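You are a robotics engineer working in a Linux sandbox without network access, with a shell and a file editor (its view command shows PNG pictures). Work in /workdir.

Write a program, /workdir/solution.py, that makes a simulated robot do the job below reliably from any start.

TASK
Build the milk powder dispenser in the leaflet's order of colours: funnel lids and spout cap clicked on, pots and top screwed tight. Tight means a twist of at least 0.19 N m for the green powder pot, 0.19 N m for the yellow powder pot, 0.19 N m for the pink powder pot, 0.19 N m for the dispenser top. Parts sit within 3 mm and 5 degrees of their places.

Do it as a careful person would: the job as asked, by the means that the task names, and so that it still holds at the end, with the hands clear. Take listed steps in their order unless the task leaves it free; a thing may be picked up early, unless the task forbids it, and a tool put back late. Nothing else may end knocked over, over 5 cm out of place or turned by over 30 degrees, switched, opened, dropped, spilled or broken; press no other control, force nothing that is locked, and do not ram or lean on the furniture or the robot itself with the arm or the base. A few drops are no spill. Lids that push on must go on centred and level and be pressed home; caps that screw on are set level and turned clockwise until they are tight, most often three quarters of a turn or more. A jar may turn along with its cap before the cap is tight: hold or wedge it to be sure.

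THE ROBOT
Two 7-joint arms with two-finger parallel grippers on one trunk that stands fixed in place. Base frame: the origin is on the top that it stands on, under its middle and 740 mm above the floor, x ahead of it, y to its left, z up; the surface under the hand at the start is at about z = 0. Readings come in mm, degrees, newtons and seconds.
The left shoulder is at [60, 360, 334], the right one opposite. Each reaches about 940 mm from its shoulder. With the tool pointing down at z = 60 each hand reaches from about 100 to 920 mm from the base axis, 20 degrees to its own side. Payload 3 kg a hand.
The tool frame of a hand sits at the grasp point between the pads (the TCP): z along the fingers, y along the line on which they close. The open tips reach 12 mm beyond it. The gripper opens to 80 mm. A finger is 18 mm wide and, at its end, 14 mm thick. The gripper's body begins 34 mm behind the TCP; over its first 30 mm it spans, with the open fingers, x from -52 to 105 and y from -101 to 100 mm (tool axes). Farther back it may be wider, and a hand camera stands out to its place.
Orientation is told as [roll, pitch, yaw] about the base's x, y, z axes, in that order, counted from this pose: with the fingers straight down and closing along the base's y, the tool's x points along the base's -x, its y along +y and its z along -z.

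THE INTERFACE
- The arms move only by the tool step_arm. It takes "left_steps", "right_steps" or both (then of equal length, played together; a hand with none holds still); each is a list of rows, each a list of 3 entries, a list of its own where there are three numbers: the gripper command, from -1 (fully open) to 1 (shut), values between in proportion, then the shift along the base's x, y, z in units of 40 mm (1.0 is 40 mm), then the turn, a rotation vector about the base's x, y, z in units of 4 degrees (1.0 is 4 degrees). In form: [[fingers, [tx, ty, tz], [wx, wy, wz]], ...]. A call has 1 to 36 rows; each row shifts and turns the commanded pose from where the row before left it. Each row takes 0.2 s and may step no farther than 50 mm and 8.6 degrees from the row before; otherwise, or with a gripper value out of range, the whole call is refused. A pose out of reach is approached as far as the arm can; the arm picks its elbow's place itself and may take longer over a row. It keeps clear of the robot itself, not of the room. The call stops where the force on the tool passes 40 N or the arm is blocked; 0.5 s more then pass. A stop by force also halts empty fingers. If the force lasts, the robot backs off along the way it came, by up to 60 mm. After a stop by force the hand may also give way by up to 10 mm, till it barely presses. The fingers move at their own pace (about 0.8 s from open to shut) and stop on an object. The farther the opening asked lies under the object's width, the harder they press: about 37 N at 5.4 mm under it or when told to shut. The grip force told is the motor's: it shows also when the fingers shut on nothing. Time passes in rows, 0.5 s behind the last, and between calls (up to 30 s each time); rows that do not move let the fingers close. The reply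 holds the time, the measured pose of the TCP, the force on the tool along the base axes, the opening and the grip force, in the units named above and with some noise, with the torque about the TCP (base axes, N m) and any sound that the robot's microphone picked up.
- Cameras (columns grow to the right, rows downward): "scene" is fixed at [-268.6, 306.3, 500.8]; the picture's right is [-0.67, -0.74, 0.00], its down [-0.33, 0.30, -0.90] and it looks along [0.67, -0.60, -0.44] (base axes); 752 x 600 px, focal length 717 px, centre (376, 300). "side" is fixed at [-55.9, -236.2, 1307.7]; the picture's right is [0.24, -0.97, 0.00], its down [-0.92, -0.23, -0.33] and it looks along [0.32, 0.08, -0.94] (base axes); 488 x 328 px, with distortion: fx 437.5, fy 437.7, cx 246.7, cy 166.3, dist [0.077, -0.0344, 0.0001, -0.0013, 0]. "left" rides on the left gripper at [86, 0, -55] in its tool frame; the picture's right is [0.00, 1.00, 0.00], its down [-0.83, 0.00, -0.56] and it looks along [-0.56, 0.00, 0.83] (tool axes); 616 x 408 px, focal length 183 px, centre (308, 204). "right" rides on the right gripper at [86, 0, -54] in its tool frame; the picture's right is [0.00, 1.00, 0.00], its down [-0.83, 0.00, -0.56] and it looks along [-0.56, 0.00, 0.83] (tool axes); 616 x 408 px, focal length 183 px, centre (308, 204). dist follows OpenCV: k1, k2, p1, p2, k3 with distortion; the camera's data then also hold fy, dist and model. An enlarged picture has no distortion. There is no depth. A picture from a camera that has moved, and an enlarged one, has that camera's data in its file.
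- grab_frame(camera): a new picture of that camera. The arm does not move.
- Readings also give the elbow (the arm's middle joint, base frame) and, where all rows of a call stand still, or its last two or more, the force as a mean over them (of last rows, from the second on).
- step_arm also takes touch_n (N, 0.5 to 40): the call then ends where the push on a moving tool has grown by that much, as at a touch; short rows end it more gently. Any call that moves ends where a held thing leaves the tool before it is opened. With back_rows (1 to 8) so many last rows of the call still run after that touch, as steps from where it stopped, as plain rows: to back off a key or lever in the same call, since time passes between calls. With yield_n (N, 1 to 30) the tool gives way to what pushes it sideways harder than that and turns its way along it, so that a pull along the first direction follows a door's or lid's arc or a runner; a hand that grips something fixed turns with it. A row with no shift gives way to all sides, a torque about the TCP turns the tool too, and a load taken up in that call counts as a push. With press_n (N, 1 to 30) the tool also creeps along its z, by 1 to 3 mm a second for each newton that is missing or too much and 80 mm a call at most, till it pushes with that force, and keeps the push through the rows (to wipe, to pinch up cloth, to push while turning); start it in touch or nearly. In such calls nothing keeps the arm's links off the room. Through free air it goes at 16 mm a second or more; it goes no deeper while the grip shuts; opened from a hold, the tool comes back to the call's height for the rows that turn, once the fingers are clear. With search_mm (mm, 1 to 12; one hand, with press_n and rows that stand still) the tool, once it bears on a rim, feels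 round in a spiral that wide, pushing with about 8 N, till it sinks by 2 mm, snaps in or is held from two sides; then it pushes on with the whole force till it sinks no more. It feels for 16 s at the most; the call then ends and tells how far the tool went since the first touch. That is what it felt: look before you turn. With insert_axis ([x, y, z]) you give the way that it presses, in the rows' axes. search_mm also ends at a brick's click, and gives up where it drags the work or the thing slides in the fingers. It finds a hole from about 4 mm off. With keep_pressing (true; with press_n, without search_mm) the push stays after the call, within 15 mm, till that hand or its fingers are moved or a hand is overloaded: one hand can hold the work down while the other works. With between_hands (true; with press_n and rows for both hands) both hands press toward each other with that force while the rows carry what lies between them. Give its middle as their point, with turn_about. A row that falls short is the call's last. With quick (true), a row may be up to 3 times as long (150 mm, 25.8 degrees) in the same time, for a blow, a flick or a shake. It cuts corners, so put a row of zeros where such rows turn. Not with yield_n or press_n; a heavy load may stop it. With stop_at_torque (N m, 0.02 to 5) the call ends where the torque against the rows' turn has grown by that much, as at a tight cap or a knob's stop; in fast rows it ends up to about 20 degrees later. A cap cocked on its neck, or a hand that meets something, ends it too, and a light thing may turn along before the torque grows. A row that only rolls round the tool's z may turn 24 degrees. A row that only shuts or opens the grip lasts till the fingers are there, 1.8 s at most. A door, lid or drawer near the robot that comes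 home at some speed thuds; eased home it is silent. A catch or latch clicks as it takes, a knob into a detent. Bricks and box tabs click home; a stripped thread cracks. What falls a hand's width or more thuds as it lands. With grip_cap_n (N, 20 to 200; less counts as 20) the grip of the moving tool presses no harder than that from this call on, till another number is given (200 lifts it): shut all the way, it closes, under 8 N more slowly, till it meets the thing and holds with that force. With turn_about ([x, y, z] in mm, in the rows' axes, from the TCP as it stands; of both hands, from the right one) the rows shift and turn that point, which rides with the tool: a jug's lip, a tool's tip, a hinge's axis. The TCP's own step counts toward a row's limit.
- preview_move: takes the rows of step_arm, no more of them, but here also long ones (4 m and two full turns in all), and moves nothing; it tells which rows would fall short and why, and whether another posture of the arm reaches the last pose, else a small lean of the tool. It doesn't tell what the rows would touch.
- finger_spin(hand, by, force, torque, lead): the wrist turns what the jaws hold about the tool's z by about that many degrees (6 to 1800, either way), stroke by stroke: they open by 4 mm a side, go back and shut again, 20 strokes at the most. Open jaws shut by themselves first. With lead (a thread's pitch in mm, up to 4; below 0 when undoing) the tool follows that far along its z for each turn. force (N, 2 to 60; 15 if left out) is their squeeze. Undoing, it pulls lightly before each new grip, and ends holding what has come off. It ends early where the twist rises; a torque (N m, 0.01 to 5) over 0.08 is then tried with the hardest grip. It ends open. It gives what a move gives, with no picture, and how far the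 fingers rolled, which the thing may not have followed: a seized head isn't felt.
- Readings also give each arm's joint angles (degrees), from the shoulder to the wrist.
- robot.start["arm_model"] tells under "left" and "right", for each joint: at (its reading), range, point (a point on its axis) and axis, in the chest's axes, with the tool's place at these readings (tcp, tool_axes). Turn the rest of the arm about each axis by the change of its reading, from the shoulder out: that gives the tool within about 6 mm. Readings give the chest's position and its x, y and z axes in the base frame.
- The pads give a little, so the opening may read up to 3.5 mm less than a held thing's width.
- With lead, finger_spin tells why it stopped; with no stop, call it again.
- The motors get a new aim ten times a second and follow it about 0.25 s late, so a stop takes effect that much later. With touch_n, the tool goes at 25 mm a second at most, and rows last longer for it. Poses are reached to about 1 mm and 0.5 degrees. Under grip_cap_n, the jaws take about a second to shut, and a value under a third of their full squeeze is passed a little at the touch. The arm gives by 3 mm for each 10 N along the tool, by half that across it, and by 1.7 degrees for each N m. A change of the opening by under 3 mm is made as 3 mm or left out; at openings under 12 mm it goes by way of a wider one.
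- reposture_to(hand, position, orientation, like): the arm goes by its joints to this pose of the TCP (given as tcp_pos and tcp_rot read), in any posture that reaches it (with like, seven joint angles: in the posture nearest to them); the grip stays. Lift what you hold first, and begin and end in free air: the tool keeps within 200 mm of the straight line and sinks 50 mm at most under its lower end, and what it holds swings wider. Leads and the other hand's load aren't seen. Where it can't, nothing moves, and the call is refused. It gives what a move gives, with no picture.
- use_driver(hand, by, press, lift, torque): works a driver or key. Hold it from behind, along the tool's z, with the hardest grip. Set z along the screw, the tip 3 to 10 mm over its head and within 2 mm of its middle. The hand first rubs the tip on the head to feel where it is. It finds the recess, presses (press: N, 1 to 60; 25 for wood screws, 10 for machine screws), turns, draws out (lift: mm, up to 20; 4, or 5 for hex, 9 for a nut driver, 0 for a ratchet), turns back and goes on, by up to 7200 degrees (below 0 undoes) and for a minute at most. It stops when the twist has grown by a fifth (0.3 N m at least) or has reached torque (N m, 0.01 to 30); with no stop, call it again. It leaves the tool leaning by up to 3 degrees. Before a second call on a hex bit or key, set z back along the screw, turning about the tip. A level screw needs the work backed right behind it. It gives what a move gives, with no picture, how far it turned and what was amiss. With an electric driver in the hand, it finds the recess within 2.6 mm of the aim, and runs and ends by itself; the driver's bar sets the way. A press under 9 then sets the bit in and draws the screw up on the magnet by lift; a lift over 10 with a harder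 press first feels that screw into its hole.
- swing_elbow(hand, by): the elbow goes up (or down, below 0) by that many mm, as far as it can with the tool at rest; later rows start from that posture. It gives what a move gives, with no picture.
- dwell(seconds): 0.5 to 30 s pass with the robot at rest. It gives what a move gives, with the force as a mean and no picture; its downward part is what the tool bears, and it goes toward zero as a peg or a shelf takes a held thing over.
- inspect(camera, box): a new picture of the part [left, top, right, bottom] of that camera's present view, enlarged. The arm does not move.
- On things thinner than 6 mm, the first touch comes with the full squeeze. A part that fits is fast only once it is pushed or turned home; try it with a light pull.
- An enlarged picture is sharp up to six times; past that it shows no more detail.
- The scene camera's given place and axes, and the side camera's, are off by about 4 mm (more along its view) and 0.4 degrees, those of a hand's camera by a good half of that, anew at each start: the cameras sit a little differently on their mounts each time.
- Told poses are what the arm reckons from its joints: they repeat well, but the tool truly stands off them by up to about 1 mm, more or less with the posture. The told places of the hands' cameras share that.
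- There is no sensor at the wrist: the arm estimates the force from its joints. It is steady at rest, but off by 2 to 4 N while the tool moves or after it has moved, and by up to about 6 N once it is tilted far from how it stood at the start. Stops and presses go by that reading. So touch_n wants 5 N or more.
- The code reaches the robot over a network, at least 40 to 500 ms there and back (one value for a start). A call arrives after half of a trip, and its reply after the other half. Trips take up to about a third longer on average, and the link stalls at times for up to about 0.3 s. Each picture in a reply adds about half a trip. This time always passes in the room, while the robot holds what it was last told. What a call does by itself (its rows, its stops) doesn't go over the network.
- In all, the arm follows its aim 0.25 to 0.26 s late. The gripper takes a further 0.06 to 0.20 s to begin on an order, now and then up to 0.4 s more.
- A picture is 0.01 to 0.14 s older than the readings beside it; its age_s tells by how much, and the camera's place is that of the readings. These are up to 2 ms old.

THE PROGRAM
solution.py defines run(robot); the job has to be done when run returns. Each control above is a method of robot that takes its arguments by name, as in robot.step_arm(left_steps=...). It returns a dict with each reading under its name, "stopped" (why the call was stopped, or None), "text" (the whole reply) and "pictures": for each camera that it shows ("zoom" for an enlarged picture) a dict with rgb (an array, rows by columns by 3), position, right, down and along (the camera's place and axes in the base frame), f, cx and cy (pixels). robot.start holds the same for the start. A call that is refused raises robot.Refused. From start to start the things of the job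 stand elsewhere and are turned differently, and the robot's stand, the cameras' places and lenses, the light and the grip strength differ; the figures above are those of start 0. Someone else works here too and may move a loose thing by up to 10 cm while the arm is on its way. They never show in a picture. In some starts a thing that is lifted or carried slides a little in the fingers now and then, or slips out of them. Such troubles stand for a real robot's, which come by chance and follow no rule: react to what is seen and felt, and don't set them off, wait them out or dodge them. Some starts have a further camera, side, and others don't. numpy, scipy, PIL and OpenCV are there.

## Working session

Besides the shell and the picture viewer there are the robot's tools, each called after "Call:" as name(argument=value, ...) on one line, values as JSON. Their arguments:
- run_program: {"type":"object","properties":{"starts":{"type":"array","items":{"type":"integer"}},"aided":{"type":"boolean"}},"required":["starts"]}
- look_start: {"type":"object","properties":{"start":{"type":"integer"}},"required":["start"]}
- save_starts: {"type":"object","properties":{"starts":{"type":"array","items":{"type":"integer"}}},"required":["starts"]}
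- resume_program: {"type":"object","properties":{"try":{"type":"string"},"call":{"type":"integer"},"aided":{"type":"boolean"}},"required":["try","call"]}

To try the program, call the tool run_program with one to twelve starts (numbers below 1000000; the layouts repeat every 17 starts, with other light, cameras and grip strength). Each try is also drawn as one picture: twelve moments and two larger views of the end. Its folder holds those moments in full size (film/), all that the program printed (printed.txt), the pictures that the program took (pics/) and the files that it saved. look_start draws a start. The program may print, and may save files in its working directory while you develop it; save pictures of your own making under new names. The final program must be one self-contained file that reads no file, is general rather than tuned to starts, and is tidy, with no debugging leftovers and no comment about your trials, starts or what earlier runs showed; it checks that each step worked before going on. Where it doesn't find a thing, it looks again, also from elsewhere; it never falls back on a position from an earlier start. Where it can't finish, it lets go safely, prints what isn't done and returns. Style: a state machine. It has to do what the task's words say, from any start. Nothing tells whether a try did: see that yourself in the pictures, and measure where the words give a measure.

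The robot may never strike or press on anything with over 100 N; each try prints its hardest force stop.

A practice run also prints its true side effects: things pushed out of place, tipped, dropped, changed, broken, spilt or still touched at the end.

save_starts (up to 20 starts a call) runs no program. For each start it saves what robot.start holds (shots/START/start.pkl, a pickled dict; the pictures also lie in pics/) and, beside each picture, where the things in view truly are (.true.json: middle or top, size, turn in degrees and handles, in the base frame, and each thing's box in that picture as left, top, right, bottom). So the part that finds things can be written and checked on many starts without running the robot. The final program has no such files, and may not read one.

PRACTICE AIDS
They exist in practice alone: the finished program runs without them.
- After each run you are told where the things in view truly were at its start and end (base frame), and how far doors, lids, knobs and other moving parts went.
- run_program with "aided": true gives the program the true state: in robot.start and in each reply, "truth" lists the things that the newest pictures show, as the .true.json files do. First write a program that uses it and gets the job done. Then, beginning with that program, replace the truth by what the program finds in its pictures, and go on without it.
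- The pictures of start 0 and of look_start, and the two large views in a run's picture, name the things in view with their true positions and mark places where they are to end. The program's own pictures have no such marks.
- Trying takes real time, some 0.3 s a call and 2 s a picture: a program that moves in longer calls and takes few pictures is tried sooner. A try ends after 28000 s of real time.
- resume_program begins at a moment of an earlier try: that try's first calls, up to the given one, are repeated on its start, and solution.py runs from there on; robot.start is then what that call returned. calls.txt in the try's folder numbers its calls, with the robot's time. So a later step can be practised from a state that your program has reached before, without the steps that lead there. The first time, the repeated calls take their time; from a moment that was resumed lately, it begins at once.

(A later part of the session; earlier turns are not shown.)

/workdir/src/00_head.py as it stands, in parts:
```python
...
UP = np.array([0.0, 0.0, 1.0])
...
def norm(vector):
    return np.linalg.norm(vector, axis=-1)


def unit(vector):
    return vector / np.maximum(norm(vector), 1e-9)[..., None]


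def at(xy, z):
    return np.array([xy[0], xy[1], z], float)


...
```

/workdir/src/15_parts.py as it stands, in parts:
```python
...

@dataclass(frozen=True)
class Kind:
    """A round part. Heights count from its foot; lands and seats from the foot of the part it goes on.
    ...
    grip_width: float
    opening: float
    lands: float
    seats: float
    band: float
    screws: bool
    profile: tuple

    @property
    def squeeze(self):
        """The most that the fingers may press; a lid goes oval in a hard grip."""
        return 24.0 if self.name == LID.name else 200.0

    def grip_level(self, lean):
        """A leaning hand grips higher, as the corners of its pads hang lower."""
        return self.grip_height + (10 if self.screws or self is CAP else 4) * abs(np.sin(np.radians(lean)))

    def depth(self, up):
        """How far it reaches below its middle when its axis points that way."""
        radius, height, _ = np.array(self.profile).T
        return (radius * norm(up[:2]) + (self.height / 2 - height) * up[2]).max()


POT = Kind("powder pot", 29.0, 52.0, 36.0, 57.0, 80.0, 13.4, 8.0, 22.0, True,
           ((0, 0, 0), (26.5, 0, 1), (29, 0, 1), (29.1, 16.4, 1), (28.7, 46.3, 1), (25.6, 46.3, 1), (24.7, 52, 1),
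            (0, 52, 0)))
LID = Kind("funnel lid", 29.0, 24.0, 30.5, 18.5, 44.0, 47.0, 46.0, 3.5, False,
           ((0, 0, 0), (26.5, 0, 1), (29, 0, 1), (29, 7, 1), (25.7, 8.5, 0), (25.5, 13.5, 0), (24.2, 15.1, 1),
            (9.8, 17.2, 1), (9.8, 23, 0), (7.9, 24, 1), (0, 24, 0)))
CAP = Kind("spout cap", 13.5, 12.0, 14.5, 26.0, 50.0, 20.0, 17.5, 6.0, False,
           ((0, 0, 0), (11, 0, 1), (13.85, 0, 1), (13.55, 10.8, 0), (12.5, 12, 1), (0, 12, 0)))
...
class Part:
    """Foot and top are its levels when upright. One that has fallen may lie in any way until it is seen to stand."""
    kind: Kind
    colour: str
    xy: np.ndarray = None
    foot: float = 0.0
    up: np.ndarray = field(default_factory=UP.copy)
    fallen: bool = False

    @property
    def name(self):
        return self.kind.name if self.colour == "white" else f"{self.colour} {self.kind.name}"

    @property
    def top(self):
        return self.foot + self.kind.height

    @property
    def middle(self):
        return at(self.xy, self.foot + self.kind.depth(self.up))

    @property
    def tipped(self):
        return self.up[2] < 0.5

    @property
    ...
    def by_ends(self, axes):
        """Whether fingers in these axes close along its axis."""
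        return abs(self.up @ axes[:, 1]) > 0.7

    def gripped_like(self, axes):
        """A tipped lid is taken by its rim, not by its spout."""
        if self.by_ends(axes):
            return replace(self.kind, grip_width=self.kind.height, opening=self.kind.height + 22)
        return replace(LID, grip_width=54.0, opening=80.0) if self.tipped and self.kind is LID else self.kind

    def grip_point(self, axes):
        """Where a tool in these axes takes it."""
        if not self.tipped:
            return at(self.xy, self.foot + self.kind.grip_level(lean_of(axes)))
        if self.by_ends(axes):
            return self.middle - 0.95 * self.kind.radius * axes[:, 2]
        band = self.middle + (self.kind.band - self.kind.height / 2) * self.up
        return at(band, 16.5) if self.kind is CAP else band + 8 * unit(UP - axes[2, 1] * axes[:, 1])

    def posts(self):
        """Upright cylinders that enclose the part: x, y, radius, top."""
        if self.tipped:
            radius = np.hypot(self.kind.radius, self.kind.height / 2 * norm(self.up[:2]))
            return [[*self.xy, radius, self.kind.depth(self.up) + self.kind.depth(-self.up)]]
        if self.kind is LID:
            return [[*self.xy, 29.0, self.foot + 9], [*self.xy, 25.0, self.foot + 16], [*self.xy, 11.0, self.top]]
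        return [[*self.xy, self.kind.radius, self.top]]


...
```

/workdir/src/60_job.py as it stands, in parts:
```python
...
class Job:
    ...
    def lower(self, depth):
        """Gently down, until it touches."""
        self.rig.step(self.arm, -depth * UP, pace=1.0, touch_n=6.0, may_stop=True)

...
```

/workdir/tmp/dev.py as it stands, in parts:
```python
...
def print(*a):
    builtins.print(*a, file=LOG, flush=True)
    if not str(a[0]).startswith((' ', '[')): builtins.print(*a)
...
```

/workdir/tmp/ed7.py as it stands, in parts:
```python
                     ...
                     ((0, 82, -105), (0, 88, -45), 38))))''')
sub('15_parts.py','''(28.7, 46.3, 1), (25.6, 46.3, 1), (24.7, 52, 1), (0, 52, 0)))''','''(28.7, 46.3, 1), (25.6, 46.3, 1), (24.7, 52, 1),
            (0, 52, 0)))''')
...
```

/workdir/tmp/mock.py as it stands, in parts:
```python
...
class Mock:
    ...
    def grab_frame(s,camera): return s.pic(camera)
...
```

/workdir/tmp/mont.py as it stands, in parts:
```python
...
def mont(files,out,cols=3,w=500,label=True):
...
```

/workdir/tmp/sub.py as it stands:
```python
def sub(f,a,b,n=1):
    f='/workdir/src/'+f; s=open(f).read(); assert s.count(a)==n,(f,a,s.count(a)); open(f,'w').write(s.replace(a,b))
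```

View /workdir/runs/035_start109/film.png

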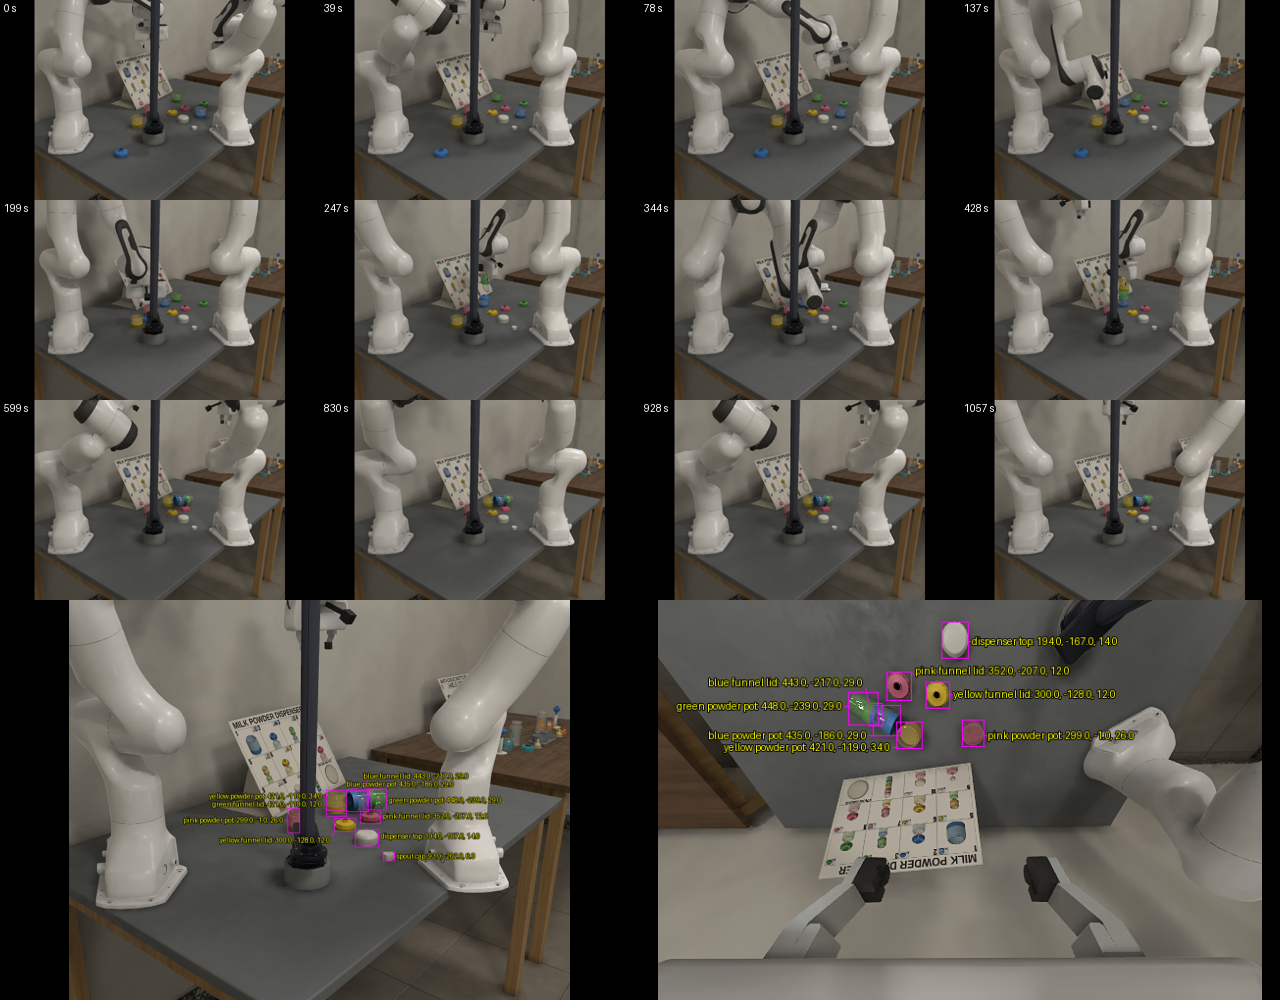

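```bash
cd /workdir; ls runs/035_start109/ runs/035_start109/film; ls runs/035_start109/pics | grep png | tr '\n' ' ' | cut -c1-1500; echo; grep -n "inspect\|grab" runs/035_start109/calls.txt | sed -n 50,75p | tr '\n' ';'
```

```text
runs/035_start109/:
calls.txt
film
film.png
pics
printed.txt
solution.py

runs/035_start109/film:
00_0s.png
01_39s.png
02_78s.png
03_137s.png
04_199s.png
05_247s.png
06_344s.png
07_428s.png
08_599s.png
09_830s.png
10_928s.png
11_1057s.png
000_left.png 000_right.png 000_scene.png 000_side.png 006_right.png 007_left.png 008_zoom.png 010_right.png 011_zoom.png 012_zoom.png 013_zoom.png 014_zoom.png 015_zoom.png 016_zoom.png 017_zoom.png 025_left.png 026_zoom.png 029_left.png 030_zoom.png 031_zoom.png 034_right.png 035_zoom.png 038_zoom.png 040_zoom.png 047_left.png 048_zoom.png 049_zoom.png 050_zoom.png 053_zoom.png 055_zoom.png 063_left.png 064_zoom.png 065_zoom.png 066_zoom.png 067_zoom.png 073_zoom.png 080_zoom.png 111_left.png 112_zoom.png 113_zoom.png 118_zoom.png 133_zoom.png 142_left.png 143_zoom.png 144_zoom.png 145_zoom.png 150_zoom.png 154_zoom.png 155_zoom.png 165_zoom.png 172_right.png 173_zoom.png 174_zoom.png 179_zoom.png 186_zoom.png 187_zoom.png 223_zoom.png 225_zoom.png 240_zoom.png 250_right.png 251_zoom.png 257_zoom.png 261_zoom.png 262_zoom.png 274_zoom.png 278_right.png 279_zoom.png 285_zoom.png 290_zoom.png 291_zoom.png 322_zoom.png 324_zoom.png 343_zoom.png 347_right.png 348_zoom.png 349_zoom.png 350_zoom.png 355_left.png 356_zoom.png 357_zoom.png 358_zoom.png 360_left.png 361_zoom.png 362_zoom.png 364_right.png 365_zoom.png 367_left.png 368_zoom.png 370_right.png 371_zoom.png 374_right.png 375_zoom.png 377_left.png 381_left.png 382_zoom.png 383_zoom.png 384_zoom.png 390_right.png 391_zoom.png 392_zoom.png 393_zoom.png 396_right.png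 397_zoom.png 398_zoom.png 401_left.png 402_zoom.png 403_zoom.png 404_zoom.png 406_left.png 407_zoom.png 408_zoom.png 410_right.png 411_zoom.png 414_left.png 415

139:139 242.5 s inspect;145:145 250.0 s inspect;146:146 250.4 s inspect;178:178 320.0 s inspect;180:180 323.2 s inspect;193:193 346.3 s inspect;202:202 365.9 s grab_frame;203:203 366.0 s inspect;209:209 371.9 s inspect;213:213 378.1 s inspect;214:214 378.4 s inspect;225:225 393.5 s inspect;229:229 400.2 s grab_frame;230:230 400.4 s inspect;235:235 406.3 s inspect;240:240 414.6 s inspect;241:241 415.0 s inspect;270:270 473.9 s inspect;272:272 475.8 s inspect;290:290 501.0 s inspect;293:293 504.1 s grab_frame;294:294 504.2 s inspect;295:295 504.5 s inspect;296:296 504.8 s inspect;301:301 513.4 s grab_frame;302:302 513.6 s inspect;
```

```bash
cd /workdir; sed -n 262,293p runs/035_start109/calls.txt | tr '\n' ';'; cat tmp/mont.py; python3 - <<'EOF'
import sys,cv2; sys.path.insert(0,'/workdir/tmp')
from mont import mont
P='/workdir/runs/035_start109/pics/'
mont([cv2.imread(P+n+'_zoom.png') for n in ('262','274','291','322','324','343')],'/workdir/tmp/m.png',3,520)
EOF
```

```text
262 457.4 s step_arm;263 459.7 s step_arm;264 464.9 s reposture_to;265 467.3 s reposture_to;266 469.0 s reposture_to;267 470.7 s reposture_to;268 472.1 s reposture_to;269 473.8 s step_arm;270 473.9 s inspect;271 475.8 s step_arm;272 475.8 s inspect;273 478.5 s step_arm;274 480.5 s step_arm;275 482.2 s step_arm;276 482.9 s step_arm;277 483.7 s step_arm;278 484.5 s step_arm;279 485.3 s step_arm;280 486.1 s step_arm;281 486.9 s step_arm;282 487.6 s step_arm;283 488.6 s step_arm;284 490.4 s step_arm;285 492.6 s step_arm;286 494.8 s step_arm;287 498.5 s step_arm;288 499.7 s step_arm;289 500.9 s step_arm;290 501.0 s inspect;291 502.6 s reposture_to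;292 504.0 s reposture_to;293 504.1 s grab_frame;import sys,cv2,numpy as np
def mont(files,out,cols=3,w=500,label=True):
    ims=[]
    for f in files:
        im=cv2.imread(f) if isinstance(f,str) else f
        im=cv2.resize(im,(w,int(im.shape[0]*w/im.shape[1])),interpolation=cv2.INTER_AREA)
        if label and isinstance(f,str): cv2.putText(im,f.split('/')[-1][:-4],(5,18),0,0.55,(0,0,255),2)
        ims.append(im)
    H=max(i.shape[0] for i in ims)
    ims=[np.vstack([i,np.zeros((H-i.shape[0],w,3),np.uint8)]) for i in ims]
    while len(ims)%cols: ims.append(ims[0]*0)
    cv2.imwrite(out,np.vstack([np.hstack(ims[i:i+cols]) for i in range(0,len(ims),cols)]))
if __name__=='__main__':
    mont(sys.argv[4:],sys.argv[1],int(sys.argv[2]),int(sys.argv[3]))
```

View /workdir/tmp/m.png

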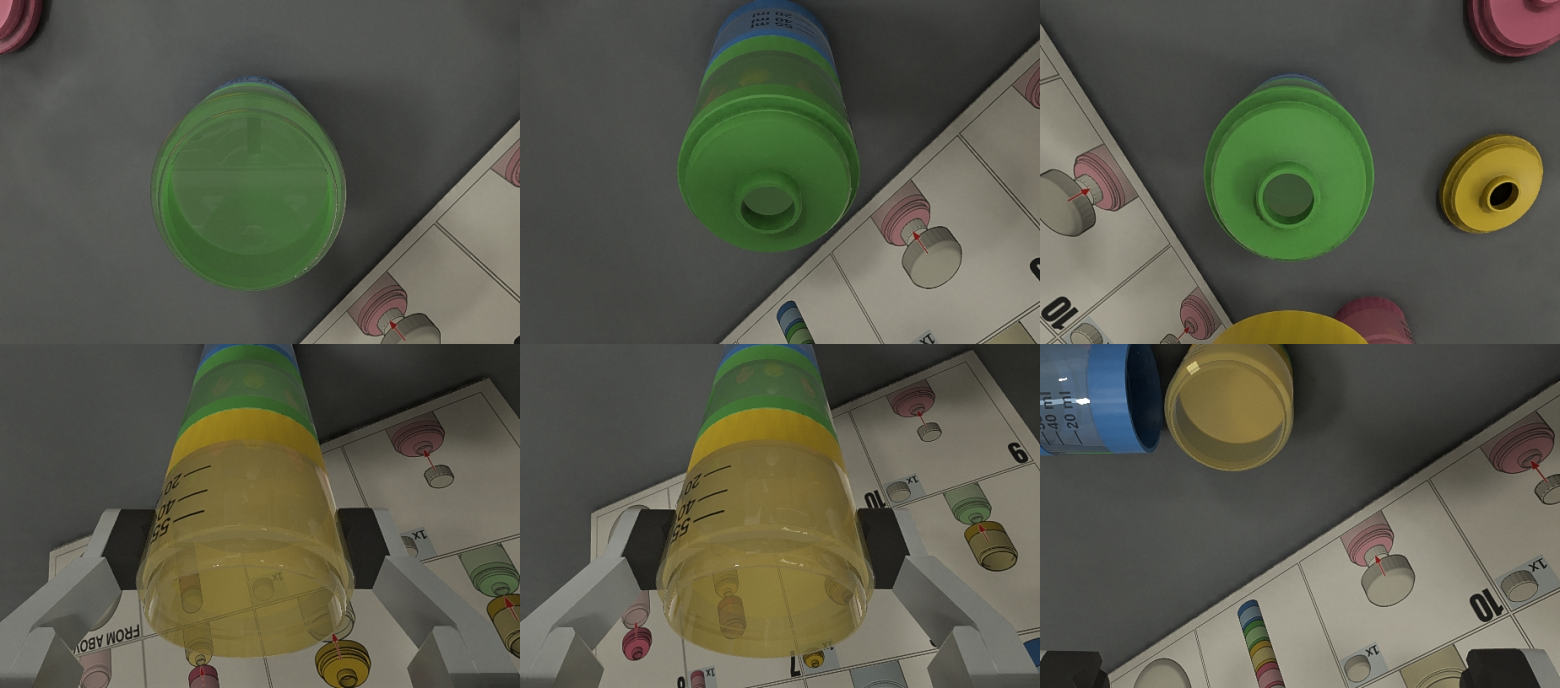

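```bash
cd /workdir; cp solution.py tmp/sol_035.py; cat > solution.py <<'EOF'
def run(robot):
    print(robot.start["text"][:1500])
    r = robot.grab_frame(camera="scene")
    for t in r.get("truth", []):
        if t["name"].split()[0] in ("blue", "green", "yellow"): print(t["name"], t["centre"], t["tilt"], t["yaw"])
    robot.grab_frame(camera="left"); robot.grab_frame(camera="right")
EOF
```

```text
(no output)
```

Call:
resume_program(try="035_start109", call=276, aided=true)

```text
start 109: the program ran to its end; ended at 462 s after 3 calls; force stops 0; side effects: pd pot green is still touched; pd lid green is still touched; pd pot yellow is still touched; picture: runs/036_start109/film.png
truly, at the start (base frame, mm): blue powder pot middle [240.0, -269.0, 26.0], turned -34.0 degrees; blue funnel lid middle [-114.0, 136.0, 12.0], turned 19.0 degrees; green powder pot middle [502.0, -185.0, 26.0], turned -9.0 degrees; green funnel lid middle [416.0, -331.0, 12.0], turned -6.0 degrees; yellow powder pot middle [152.0, 68.0, 26.0], turned 128.0 degrees; yellow funnel lid middle [300.0, -128.0, 12.0], turned 20.0 degrees; pink powder pot middle [299.0, -1.0, 26.0], turned -32.0 degrees; pink funnel lid middle [352.0, -207.0, 12.0], turned 136.0 degrees; spout cap middle [93.0, -202.0, 6.0], turned -15.0 degrees; dispenser top middle [194.0, -167.0, 14.0], turned 136.0 degrees; dispenser leaflet middle [592.0, 14.0, 133.0], turned -37.0 degrees
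truly, at the end (base frame, mm): blue powder pot middle [419.0, -92.0, 73.0], turned -152.0 degrees; blue funnel lid middle [419.0, -92.0, 105.0], turned 32.0 degrees; green powder pot middle [419.0, -92.0, 127.0], turned 85.0 degrees; green funnel lid middle [419.0, -93.0, 159.0], turned -59.0 degrees; yellow powder pot middle [419.0, -93.0, 181.0], turned -22.0 degrees; yellow funnel lid middle [300.0, -128.0, 12.0], turned 20.0 degrees; pink powder pot middle [299.0, -1.0, 26.0], turned -32.0 degrees; pink funnel lid middle [352.0, -207.0, 12.0], turned 136.0 degrees; spout cap middle [93.0, -202.0, 6.0], turned -15.0 degrees; dispenser top middle [194.0, -167.0, 14.0], turned 136.0 degrees; dispenser leaflet middle [592.0, 14.0, 133.0], turned -37.0 degrees
time: 462.0
left_tcp_pos: [418.1, -92.3, 145.1]
left_tcp_rot: [43.9, -90.0, -43.8]
left_wrist_force: [1.8, -3.9, -2.9]
left_mean force: [1.83, -3.88, -2.94]
left_moment: [0.24, 0.02, 0.41]
left_grip_width: 57.0
left_finger_force: 29.2
left_joint angles: [89.1, 33.8, -19.2, 126.9, -102.5, 74.5, -197.6]
left_elbow: [90.9, 120.0, 553.2]
right_tcp_pos: [418.3, -92.8, 191.4]
right_tcp_rot: [0.7, -0.2, 24.6]
right_wrist_force: [-0.2, 2.5, -1.6]
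right_mean force: [-0.23, 2.47, -1.64]
right_moment: [0.24, -0.1, -0.06]
right_grip_width: 57.7
right_finger_force: 28.8
right_joint angles: [38.3, -3.9, -1.7, 146.9, 1.0, 36.6, 11.2]
right_elbow: [108.9, -324.0, 654.9]
right joints allow a turn about the tool's z of: [100.0, -220.0]
chest position: [0.0, 0.2, 334.2]
chest axes: [[1.0, 0.0, 0.0], [0.0, 1.0, 0.0], [0.0, 0.0, 1.0]]
blue powder pot [419.0, -92.0, 73.0] 0 -152.0
blue funnel lid [419.0, -92.0, 105.0] 0 32.0
green powder pot [419.0, -92.0, 127.0] 0 85.0
green funnel lid [419.0, -93.0, 159.0] 0 -59.0
yellow powder pot [419.0, -93.0, 181.0] 0 -22.0
yellow funnel lid [300.0, -128.0, 12.0] 0 20.0
```

Call:
resume_program(try="035_start109", call=283, aided=true)

```text
start 109: the program ran to its end; ended at 468 s after 3 calls; force stops 0; side effects: pd pot yellow is still touched; picture: runs/037_start109/film.png
truly, at the start (base frame, mm): blue powder pot middle [240.0, -269.0, 26.0], turned -34.0 degrees; blue funnel lid middle [-114.0, 136.0, 12.0], turned 19.0 degrees; green powder pot middle [502.0, -185.0, 26.0], turned -9.0 degrees; green funnel lid middle [416.0, -331.0, 12.0], turned -6.0 degrees; yellow powder pot middle [152.0, 68.0, 26.0], turned 128.0 degrees; yellow funnel lid middle [300.0, -128.0, 12.0], turned 20.0 degrees; pink powder pot middle [299.0, -1.0, 26.0], turned -32.0 degrees; pink funnel lid middle [352.0, -207.0, 12.0], turned 136.0 degrees; spout cap middle [93.0, -202.0, 6.0], turned -15.0 degrees; dispenser top middle [194.0, -167.0, 14.0], turned 136.0 degrees; dispenser leaflet middle [592.0, 14.0, 133.0], turned -37.0 degrees
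truly, at the end (base frame, mm): blue powder pot middle [419.0, -94.0, 73.0], turned -156.0 degrees; blue funnel lid middle [419.0, -94.0, 105.0], turned 28.0 degrees; green powder pot middle [419.0, -94.0, 127.0], turned 81.0 degrees; green funnel lid middle [419.0, -94.0, 159.0], turned -63.0 degrees; yellow powder pot middle [419.0, -93.0, 181.0], turned -34.0 degrees; yellow funnel lid middle [300.0, -128.0, 12.0], turned 20.0 degrees; pink powder pot middle [299.0, -1.0, 26.0], turned -32.0 degrees; pink funnel lid middle [352.0, -207.0, 12.0], turned 136.0 degrees; spout cap middle [93.0, -202.0, 6.0], turned -15.0 degrees; dispenser top middle [194.0, -167.0, 14.0], turned 136.0 degrees; dispenser leaflet middle [592.0, 14.0, 133.0], turned -37.0 degrees
time: 467.8
left_tcp_pos: [418.0, -91.8, 144.9]
left_tcp_rot: [-37.8, -89.9, 38.0]
left_wrist_force: [-0.4, -1.3, -2.0]
left_mean force: [0.06, -1.98, -2.2]
left_moment: [0.25, 0.1, 0.36]
left_grip_width: 80.0
left_finger_force: 0.1
left_joint angles: [89.0, 33.7, -19.2, 127.0, -102.6, 74.4, -197.4]
left_elbow: [90.9, 120.0, 554.2]
right_tcp_pos: [418.2, -93.5, 191.7]
right_tcp_rot: [0.4, 0.1, 12.7]
right_wrist_force: [-0.2, 0.3, -1.7]
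right_mean force: [-0.82, 0.67, -1.55]
right_moment: [0.17, -0.15, -0.1]
right_grip_width: 57.7
right_finger_force: 28.8
right_joint angles: [37.5, -3.9, -1.0, 146.8, 0.6, 37.0, 23.4]
right_elbow: [108.9, -324.0, 654.9]
left joints allow a turn about the tool's z of: [10.0, -320.0]
chest position: [0.0, 0.2, 334.2]
chest axes: [[1.0, 0.0, 0.0], [0.0, 1.0, 0.0], [0.0, 0.0, 1.0]]
blue powder pot [419.0, -94.0, 73.0] 0 -156.0
blue funnel lid [419.0, -94.0, 105.0] 0 28.0
green powder pot [419.0, -94.0, 127.0] 0 81.0
green funnel lid [419.0, -94.0, 159.0] 0 -63.0
yellow powder pot [419.0, -93.0, 181.0] 0 -34.0
yellow funnel lid [300.0, -128.0, 12.0] 0 20.0
```

Call:
resume_program(try="035_start109", call=287, aided=true)

```text
start 109: the program ran to its end; ended at 478 s after 3 calls; force stops 0; side effects: pd pot yellow is still touched; picture: runs/038_start109/film.png
truly, at the start (base frame, mm): blue powder pot middle [240.0, -269.0, 26.0], turned -34.0 degrees; blue funnel lid middle [-114.0, 136.0, 12.0], turned 19.0 degrees; green powder pot middle [502.0, -185.0, 26.0], turned -9.0 degrees; green funnel lid middle [416.0, -331.0, 12.0], turned -6.0 degrees; yellow powder pot middle [152.0, 68.0, 26.0], turned 128.0 degrees; yellow funnel lid middle [300.0, -128.0, 12.0], turned 20.0 degrees; pink powder pot middle [299.0, -1.0, 26.0], turned -32.0 degrees; pink funnel lid middle [352.0, -207.0, 12.0], turned 136.0 degrees; spout cap middle [93.0, -202.0, 6.0], turned -15.0 degrees; dispenser top middle [194.0, -167.0, 14.0], turned 136.0 degrees; dispenser leaflet middle [592.0, 14.0, 133.0], turned -37.0 degrees
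truly, at the end (base frame, mm): blue powder pot middle [419.0, -94.0, 26.0], turned -156.0 degrees; blue funnel lid middle [419.0, -94.0, 58.0], turned 28.0 degrees; green powder pot middle [420.0, -94.0, 80.0], turned 81.0 degrees; green funnel lid middle [420.0, -94.0, 112.0], turned -63.0 degrees; yellow powder pot middle [420.0, -94.0, 135.0], turned -34.0 degrees; yellow funnel lid middle [300.0, -128.0, 12.0], turned 20.0 degrees; pink powder pot middle [299.0, -1.0, 26.0], turned -32.0 degrees; pink funnel lid middle [352.0, -207.0, 12.0], turned 136.0 degrees; spout cap middle [93.0, -202.0, 6.0], turned -15.0 degrees; dispenser top middle [194.0, -167.0, 14.0], turned 136.0 degrees; dispenser leaflet middle [592.0, 14.0, 133.0], turned -37.0 degrees
time: 477.1
left_tcp_pos: [273.9, -92.9, 172.9]
left_tcp_rot: [-33.4, -89.9, 33.5]
left_wrist_force: [2.6, -1.5, -0.7]
left_moment: [0.37, 0.22, 0.29]
left_grip_width: 80.0
left_finger_force: 0.0
left_joint angles: [100.0, 25.5, -11.1, 134.1, -88.2, 85.4, -200.7]
left_elbow: [39.0, 151.0, 584.1]
right_tcp_pos: [418.6, -93.7, 145.0]
right_tcp_rot: [0.4, 0.1, 12.7]
right_wrist_force: [-0.1, -0.7, 1.8]
right_moment: [0.15, -0.15, 0.02]
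right_grip_width: 57.7
right_finger_force: 28.7
right_joint angles: [37.2, 2.8, -0.7, 147.8, 1.0, 29.3, 23.0]
right_elbow: [138.9, -302.1, 646.0]
right joints allow a turn about the tool's z of: [90.0, -230.0]
chest position: [0.0, 0.2, 334.2]
chest axes: [[1.0, 0.0, 0.0], [0.0, 1.0, 0.0], [0.0, 0.0, 1.0]]
stopped in row 13 (right hand): the force on the tool changed by as much as was asked; the commanded pose now lies on the row's line, as far along as the tool got
blue powder pot [419.0, -94.0, 26.0] 0 -156.0
blue funnel lid [419.0, -94.0, 58.0] 0 28.0
green powder pot [420.0, -94.0, 80.0] 0 81.0
green funnel lid [420.0, -94.0, 112.0] 0 -63.0
yellow powder pot [420.0, -94.0, 135.0] 0 -34.0
yellow funnel lid [300.0, -128.0, 12.0] 0 20.0
```

```bash
cd /workdir; cp tmp/sol_035.py solution.py; ls runs/035_start104/pics | grep png | tr '\n' ' ' | sed 's/.png//g' | cut -c1-2400; echo; ls runs/035_start110/pics | grep png | tr '\n' ' ' | sed 's/.png//g' | cut -c1-900; python3 - <<'EOF'
import cv2,numpy as np
a=cv2.imread('/workdir/runs/035_start110/film.png'); b=cv2.imread('/workdir/runs/035_start104/film.png')
cv2.imwrite('/workdir/tmp/m.png',np.vstack([a[600:],b]))
EOF
```

```text
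000_left 000_right 000_scene 000_side 006_right 007_left 008_zoom 011_right 012_zoom 013_zoom 014_zoom 015_zoom 017_zoom 018_zoom 019_zoom 023_left 024_zoom 025_zoom 028_left 029_zoom 030_zoom 037_right 038_zoom 039_zoom 040_zoom 043_zoom 045_zoom 053_left 054_zoom 055_zoom 056_zoom 058_zoom 060_zoom 063_zoom 068_left 069_zoom 075_zoom 080_right 081_zoom 087_left 088_zoom 089_zoom 090_zoom 093_left 094_zoom 100_left 101_zoom 102_zoom 107_zoom 113_right 117_left 118_zoom 119_zoom 120_zoom 123_left 124_zoom 125_zoom 126_zoom 129_right 130_zoom 131_zoom 132_zoom 135_left 136_zoom 137_zoom 138_zoom 140_right 141_zoom 143_zoom 144_zoom 147_right 148_zoom 150_left 151_zoom 155_left 156_zoom 157_zoom 158_zoom 164_right 166_right 168_left 169_zoom 175_right 176_zoom 179_right 180_zoom 181_zoom 185_left 186_zoom 187_zoom 188_zoom 191_left 192_zoom 193_zoom 194_zoom 196_right 197_zoom 198_zoom 199_zoom 202_left 203_zoom 204_zoom 205_zoom 207_right 208_zoom 209_zoom 211_zoom 213_right 214_zoom 217_left 220_left 221_zoom 222_zoom 223_zoom 229_right 230_zoom 231_zoom 232_zoom 234_right 235_zoom 236_zoom 239_left 240_zoom 241_zoom 242_zoom 244_left 245_zoom 246_zoom 249_right 250_zoom 251_zoom 252_zoom 254_left 255_zoom 256_zoom 257_zoom 259_right 260_zoom 261_zoom 263_zoom 265_right 266_zoom 268_left 269_zoom 273_left 274_zoom 275_zoom 276_zoom 281_right 282_zoom 283_zoom 284_zoom 287_right 288_zoom 289_zoom 291_left 292_zoom 293_zoom 294_zoom 296_left 297_zoom 298_zoom 301_right 302_zoom 303_zoom 304_zoom 306_left 307_zoom 308_zoom 309_zoom 311_right 312_zoom 313_zoom 316_right 317_zoom 319_left 320_zoom 323_left 324_zoom 325_zoom 331_right 332_zoom 333_zoom 334_zoom 336_right 337_zoom 338_zoom 340_left 341_zoom 342_zoom 344_zoom 346_left 347_zoom 348_zoom 349_zoom 351_right 352_zoom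 353_zoom 354_zoom 356_left 357_zoom 358_zoom 360_zoom 362_right 363_zoom 364_zoom 365_zoom 367_right 368_zoom 370_left 371_zoom 375_left 376_zoom 377_zoom 378_zoom 383_right 384_zoom 385_zoom 386_zoom 388_right 389_zoom 390_zoom 393_left 394_zoom 395_zoom 397_left 398_zoom 399_zoom 401_right 402_zoom 403_zoom 404_zoom 406_left 407_zoom 408_zoom 409_zoom 412_right 413_zoom 414_zoom 415_zoom 417_right 418_zoom 420_left 421_zoom 424_left 425_zoom 426_zoom 432_right 433_zoom 439_left 440_zoom 442_right 443_zoom 444_zoom 447_left 448_zoom 449_zoom 450_zoom 453_left 454_zoom 455_zoom 457_right 45

000_left 000_right 000_scene 000_side 006_right 007_left 008_zoom 010_right 011_zoom 012_zoom 013_zoom 014_zoom 015_zoom 016_zoom 017_zoom 021_left 024_left 025_zoom 026_zoom 027_zoom 028_zoom 032_right 033_zoom 034_zoom 036_zoom 038_zoom 043_left 044_zoom 045_zoom 046_zoom 047_zoom 048_zoom 050_zoom 052_zoom 054_zoom 059_right 060_zoom 065_zoom 072_zoom 083_right 084_zoom 089_zoom 098_zoom 107_right 108_zoom 116_zoom 120_zoom 121_zoom 134_zoom 138_right 139_zoom 140_zoom 146_zoom 151_zoom 152_zoom 183_zoom 188_right 189_zoom 195_left 196_zoom 198_left 199_zoom 202_right 203_zoom 205_left 207_right 209_right 212_left 216_left 217_zoom 223_right 224_zoom 226_right 227_zoom 231_left 232_zoom 234_left 235_zoom 238_right 239_zoom 241_left 243_right 245_right 248_left 252_left 253_zoom 259_right 260_zoom 262_right 263_zoom 266_left 267_zoom 269_left 270_zoom 272_right 273_zoom 276_left 278_ri
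```

View /workdir/tmp/m.png

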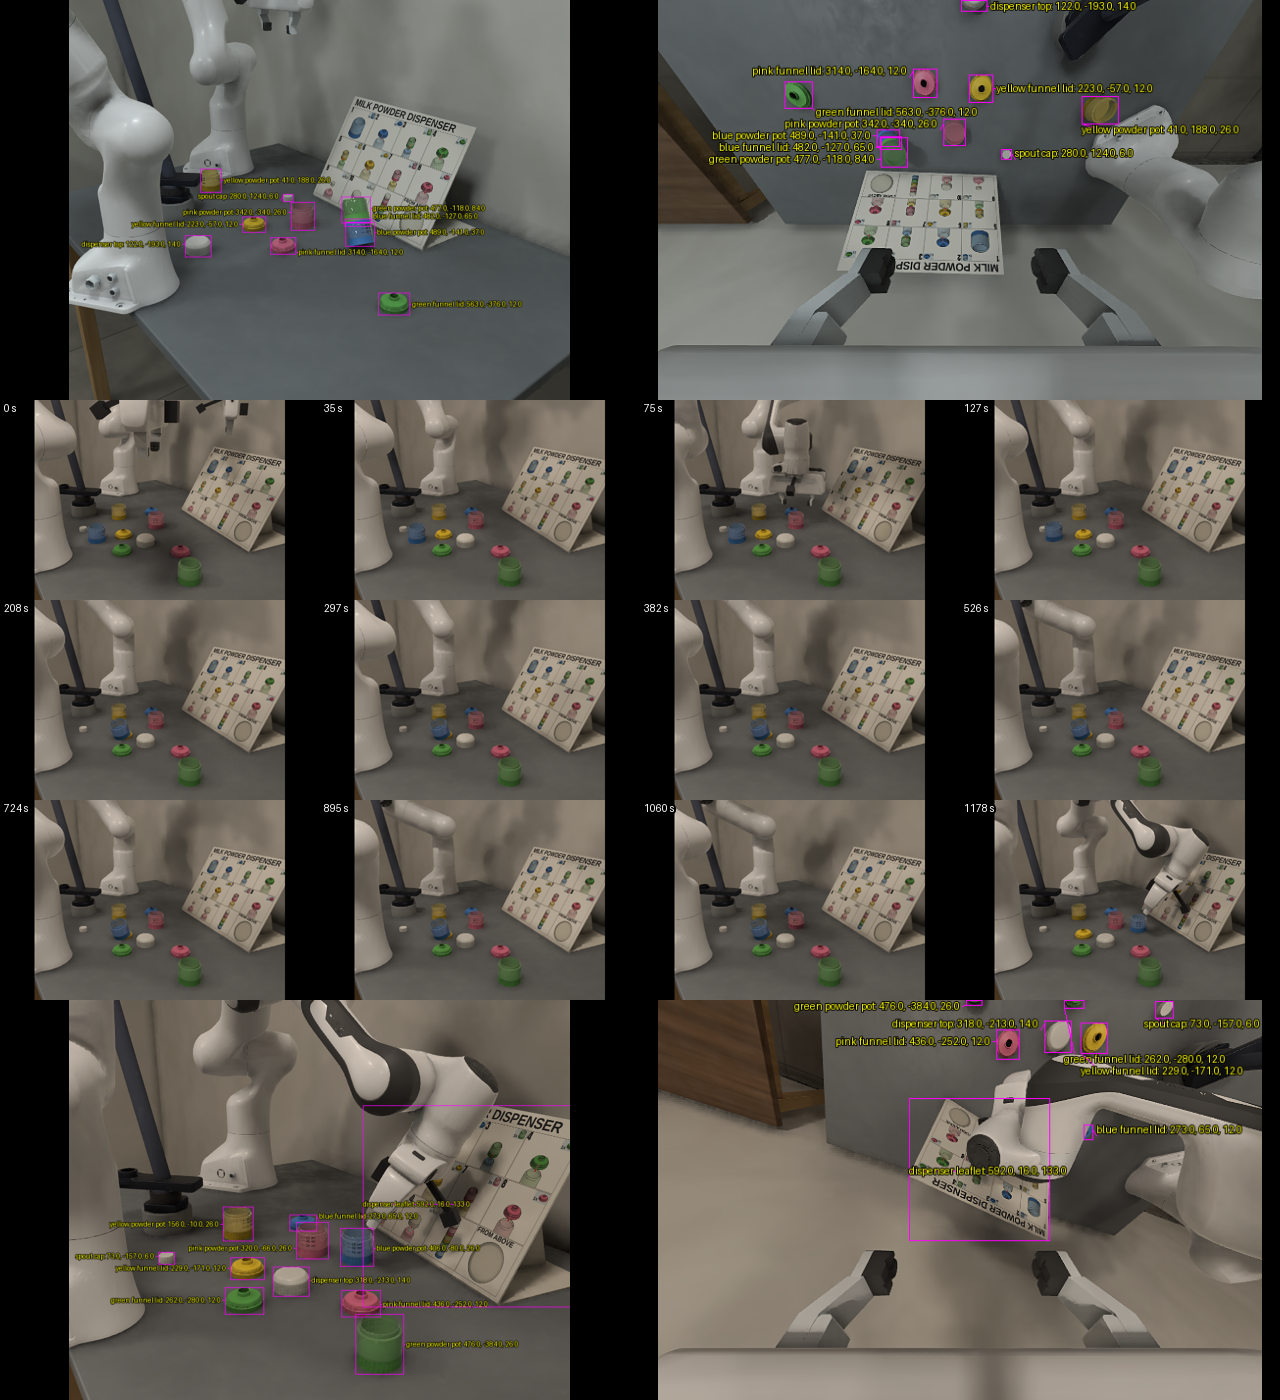

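```bash
cd /workdir; cp -r src tmp/src_035; cat > tmp/ed8.py <<'EOF'
import sys; sys.path.insert(0,'/workdir/tmp')
from sub import sub
F='15_parts.py'
sub(F,'''    def grip_level(self, lean):
        """A leaning hand grips higher, as the corners of its pads hang lower."""
        return self.grip_height + (10 if self.screws or self is CAP else 4) * abs(np.sin(np.radians(lean)))

    def depth(self, up):
        """How far it reaches below its middle when its axis points that way."""
        radius, height, _ = np.array(self.profile).T
        return (radius * norm(up[:2]) + (self.height / 2 - height) * up[2]).max()
''','''    @property
    def rights_itself(self):
        """The tilt from which it falls back onto its foot."""
        return min(32.0, 0.67 * np.degrees(np.arctan2(self.radius, self.height / 2)))

    def grip_level(self, lean):
        """A leaning hand grips higher, as the corners of its pads hang lower."""
        return self.grip_height + (4 if self.name == LID.name else 10) * abs(np.sin(np.radians(lean)))

    def depth(self, up):
        """How far it reaches below its middle when its axis points that way."""
        radius, height, _ = np.array(self.profile).T
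        return (radius * norm(up[..., None, :2]) + (self.height / 2 - height) * up[..., 2:]).max(-1)
''')
sub(F,'''    """Foot and top are its levels when upright. One that has fallen may lie in any way until it is seen to stand."""
    kind: Kind
    colour: str
    xy: np.ndarray = None
    foot: float = 0.0
    up: np.ndarray = field(default_factory=UP.copy)
    fallen: bool = False

    @property
    def name(self):
        return self.kind.name if self.colour == "white" else f"{self.colour} {self.kind.name}"
''','''    """Foot and top are its levels when upright. Fast tells that it is clicked on or screwed tight.

    One that has fallen may lie in any way until it is seen to stand: its axis points up, and it rests at its rise.
    Members of the stack that have fallen together count as one part."""
    kind: Kind
    colour: str
    xy: np.ndarray = None
    foot: float = 0.0
    fast: bool = False
    fallen: bool = False
    up: np.ndarray = field(default_factory=UP.copy)
    rise: float = 0.0
    last_xy: np.ndarray = None
    members: tuple = ()

    @property
    def name(self):
        if self.members:
            return "pile up to the " + self.members[-1].name
        return self.kind.name if self.colour == "white" else f"{self.colour} {self.kind.name}"
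''')
sub(F,'''        return at(self.xy, self.foot + self.kind.depth(self.up))

    @property
    def tipped(self):
        return self.up[2] < 0.5
''','''        return at(self.xy, self.foot + self.rise + self.kind.depth(self.up))

    @property
    def tipped(self):
        """Whether it does not stand upright on the table or on the stack."""
        return self.up[2] < 0.98 or self.rise > 0
''')
sub(F,'''        """A tipped lid is taken by its rim, not by its spout."""
        if self.by_ends(axes):
            return replace(self.kind, grip_width=self.kind.height, opening=self.kind.height + 22)
        return replace(LID, grip_width=54.0, opening=80.0) if self.tipped and self.kind is LID else self.kind
''','''        """A tipped lid is taken by its rim, not by its spout, and a tipped pile by its body."""
        if self.by_ends(axes):
            return replace(self.kind, grip_width=self.kind.height, opening=self.kind.height + 22)
        if self.tipped and self.members:
            return POT
        return replace(LID, grip_width=54.0, opening=80.0) if self.tipped and self.kind is LID else self.kind
''')
sub(F,'''        band = self.middle + (self.kind.band - self.kind.height / 2) * self.up
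        return at(band, 16.5) if self.kind is CAP else band + 8 * unit(UP - axes[2, 1] * axes[:, 1])
''','''        level = min(self.kind.band, POT.band) if self.inverted else self.kind.band
        band = self.middle + (level - self.kind.height / 2) * self.up
        return at(band, self.rise + 16.5) if self.kind is CAP else band + 8 * unit(UP - axes[2, 1] * axes[:, 1])
''')
sub(F,'''            radius = np.hypot(self.kind.radius, self.kind.height / 2 * norm(self.up[:2]))
            return [[*self.xy, radius, self.kind.depth(self.up) + self.kind.depth(-self.up)]]
''','''            count = int(np.ceil(self.kind.height / POT.height))
            length = self.kind.height / count
            radius = np.hypot(self.kind.radius, length / 2 * norm(self.up[:2]))
            top = self.middle[2] + self.kind.depth(-self.up)
            return [[*(self.xy + (i - (count - 1) / 2) * length * self.up[:2]), radius, top] for i in range(count)]
''')
sub(F,'''@dataclass
class Grip:''','''def joined(members):
    """One part for members of the stack: it goes on like the lowest of them and is gripped like the highest."""
    low, high = members[0], members[-1]
    if low is high:
        return replace(low, foot=0.0, members=(low,))
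    profile = []
    for i, part in enumerate(members):
        covered = min((above.foot for above in members[i + 1:]), default=np.inf)
        profile += [(radius, part.foot + level - low.foot, sharp) for radius, level, sharp in part.kind.profile[2 * (i > 0):]
                    if part.foot + level < covered]
    height = high.top - low.foot
    kind = replace(high.kind, radius=POT.radius, height=height, grip_height=high.foot + high.kind.grip_height - low.foot,
                   lands=low.kind.lands, seats=low.kind.seats, band=max(height - 30, LID.band), screws=False,
                   profile=tuple(profile))
    return Part(kind, [part.colour for part in members if part.colour != "white"][-1], members=tuple(members))


@dataclass
class Grip:''')
EOF
python3 tmp/ed8.py; cat runs/035_start109/pics/347_right.json | head -c 900; ls runs/035_start109/pics/*.png | wc -l
```

```text
{"position": [315.3, -331.4, 534.5], "right": [0.0015, 1.0, 0.0016], "down": [0.8253, -0.0022, 0.5645], "along": [0.5645, 0.0005, -0.8253], "f": 183.4, "cx": 308.0, "cy": 204.0, "age_s": 0.108}347
```

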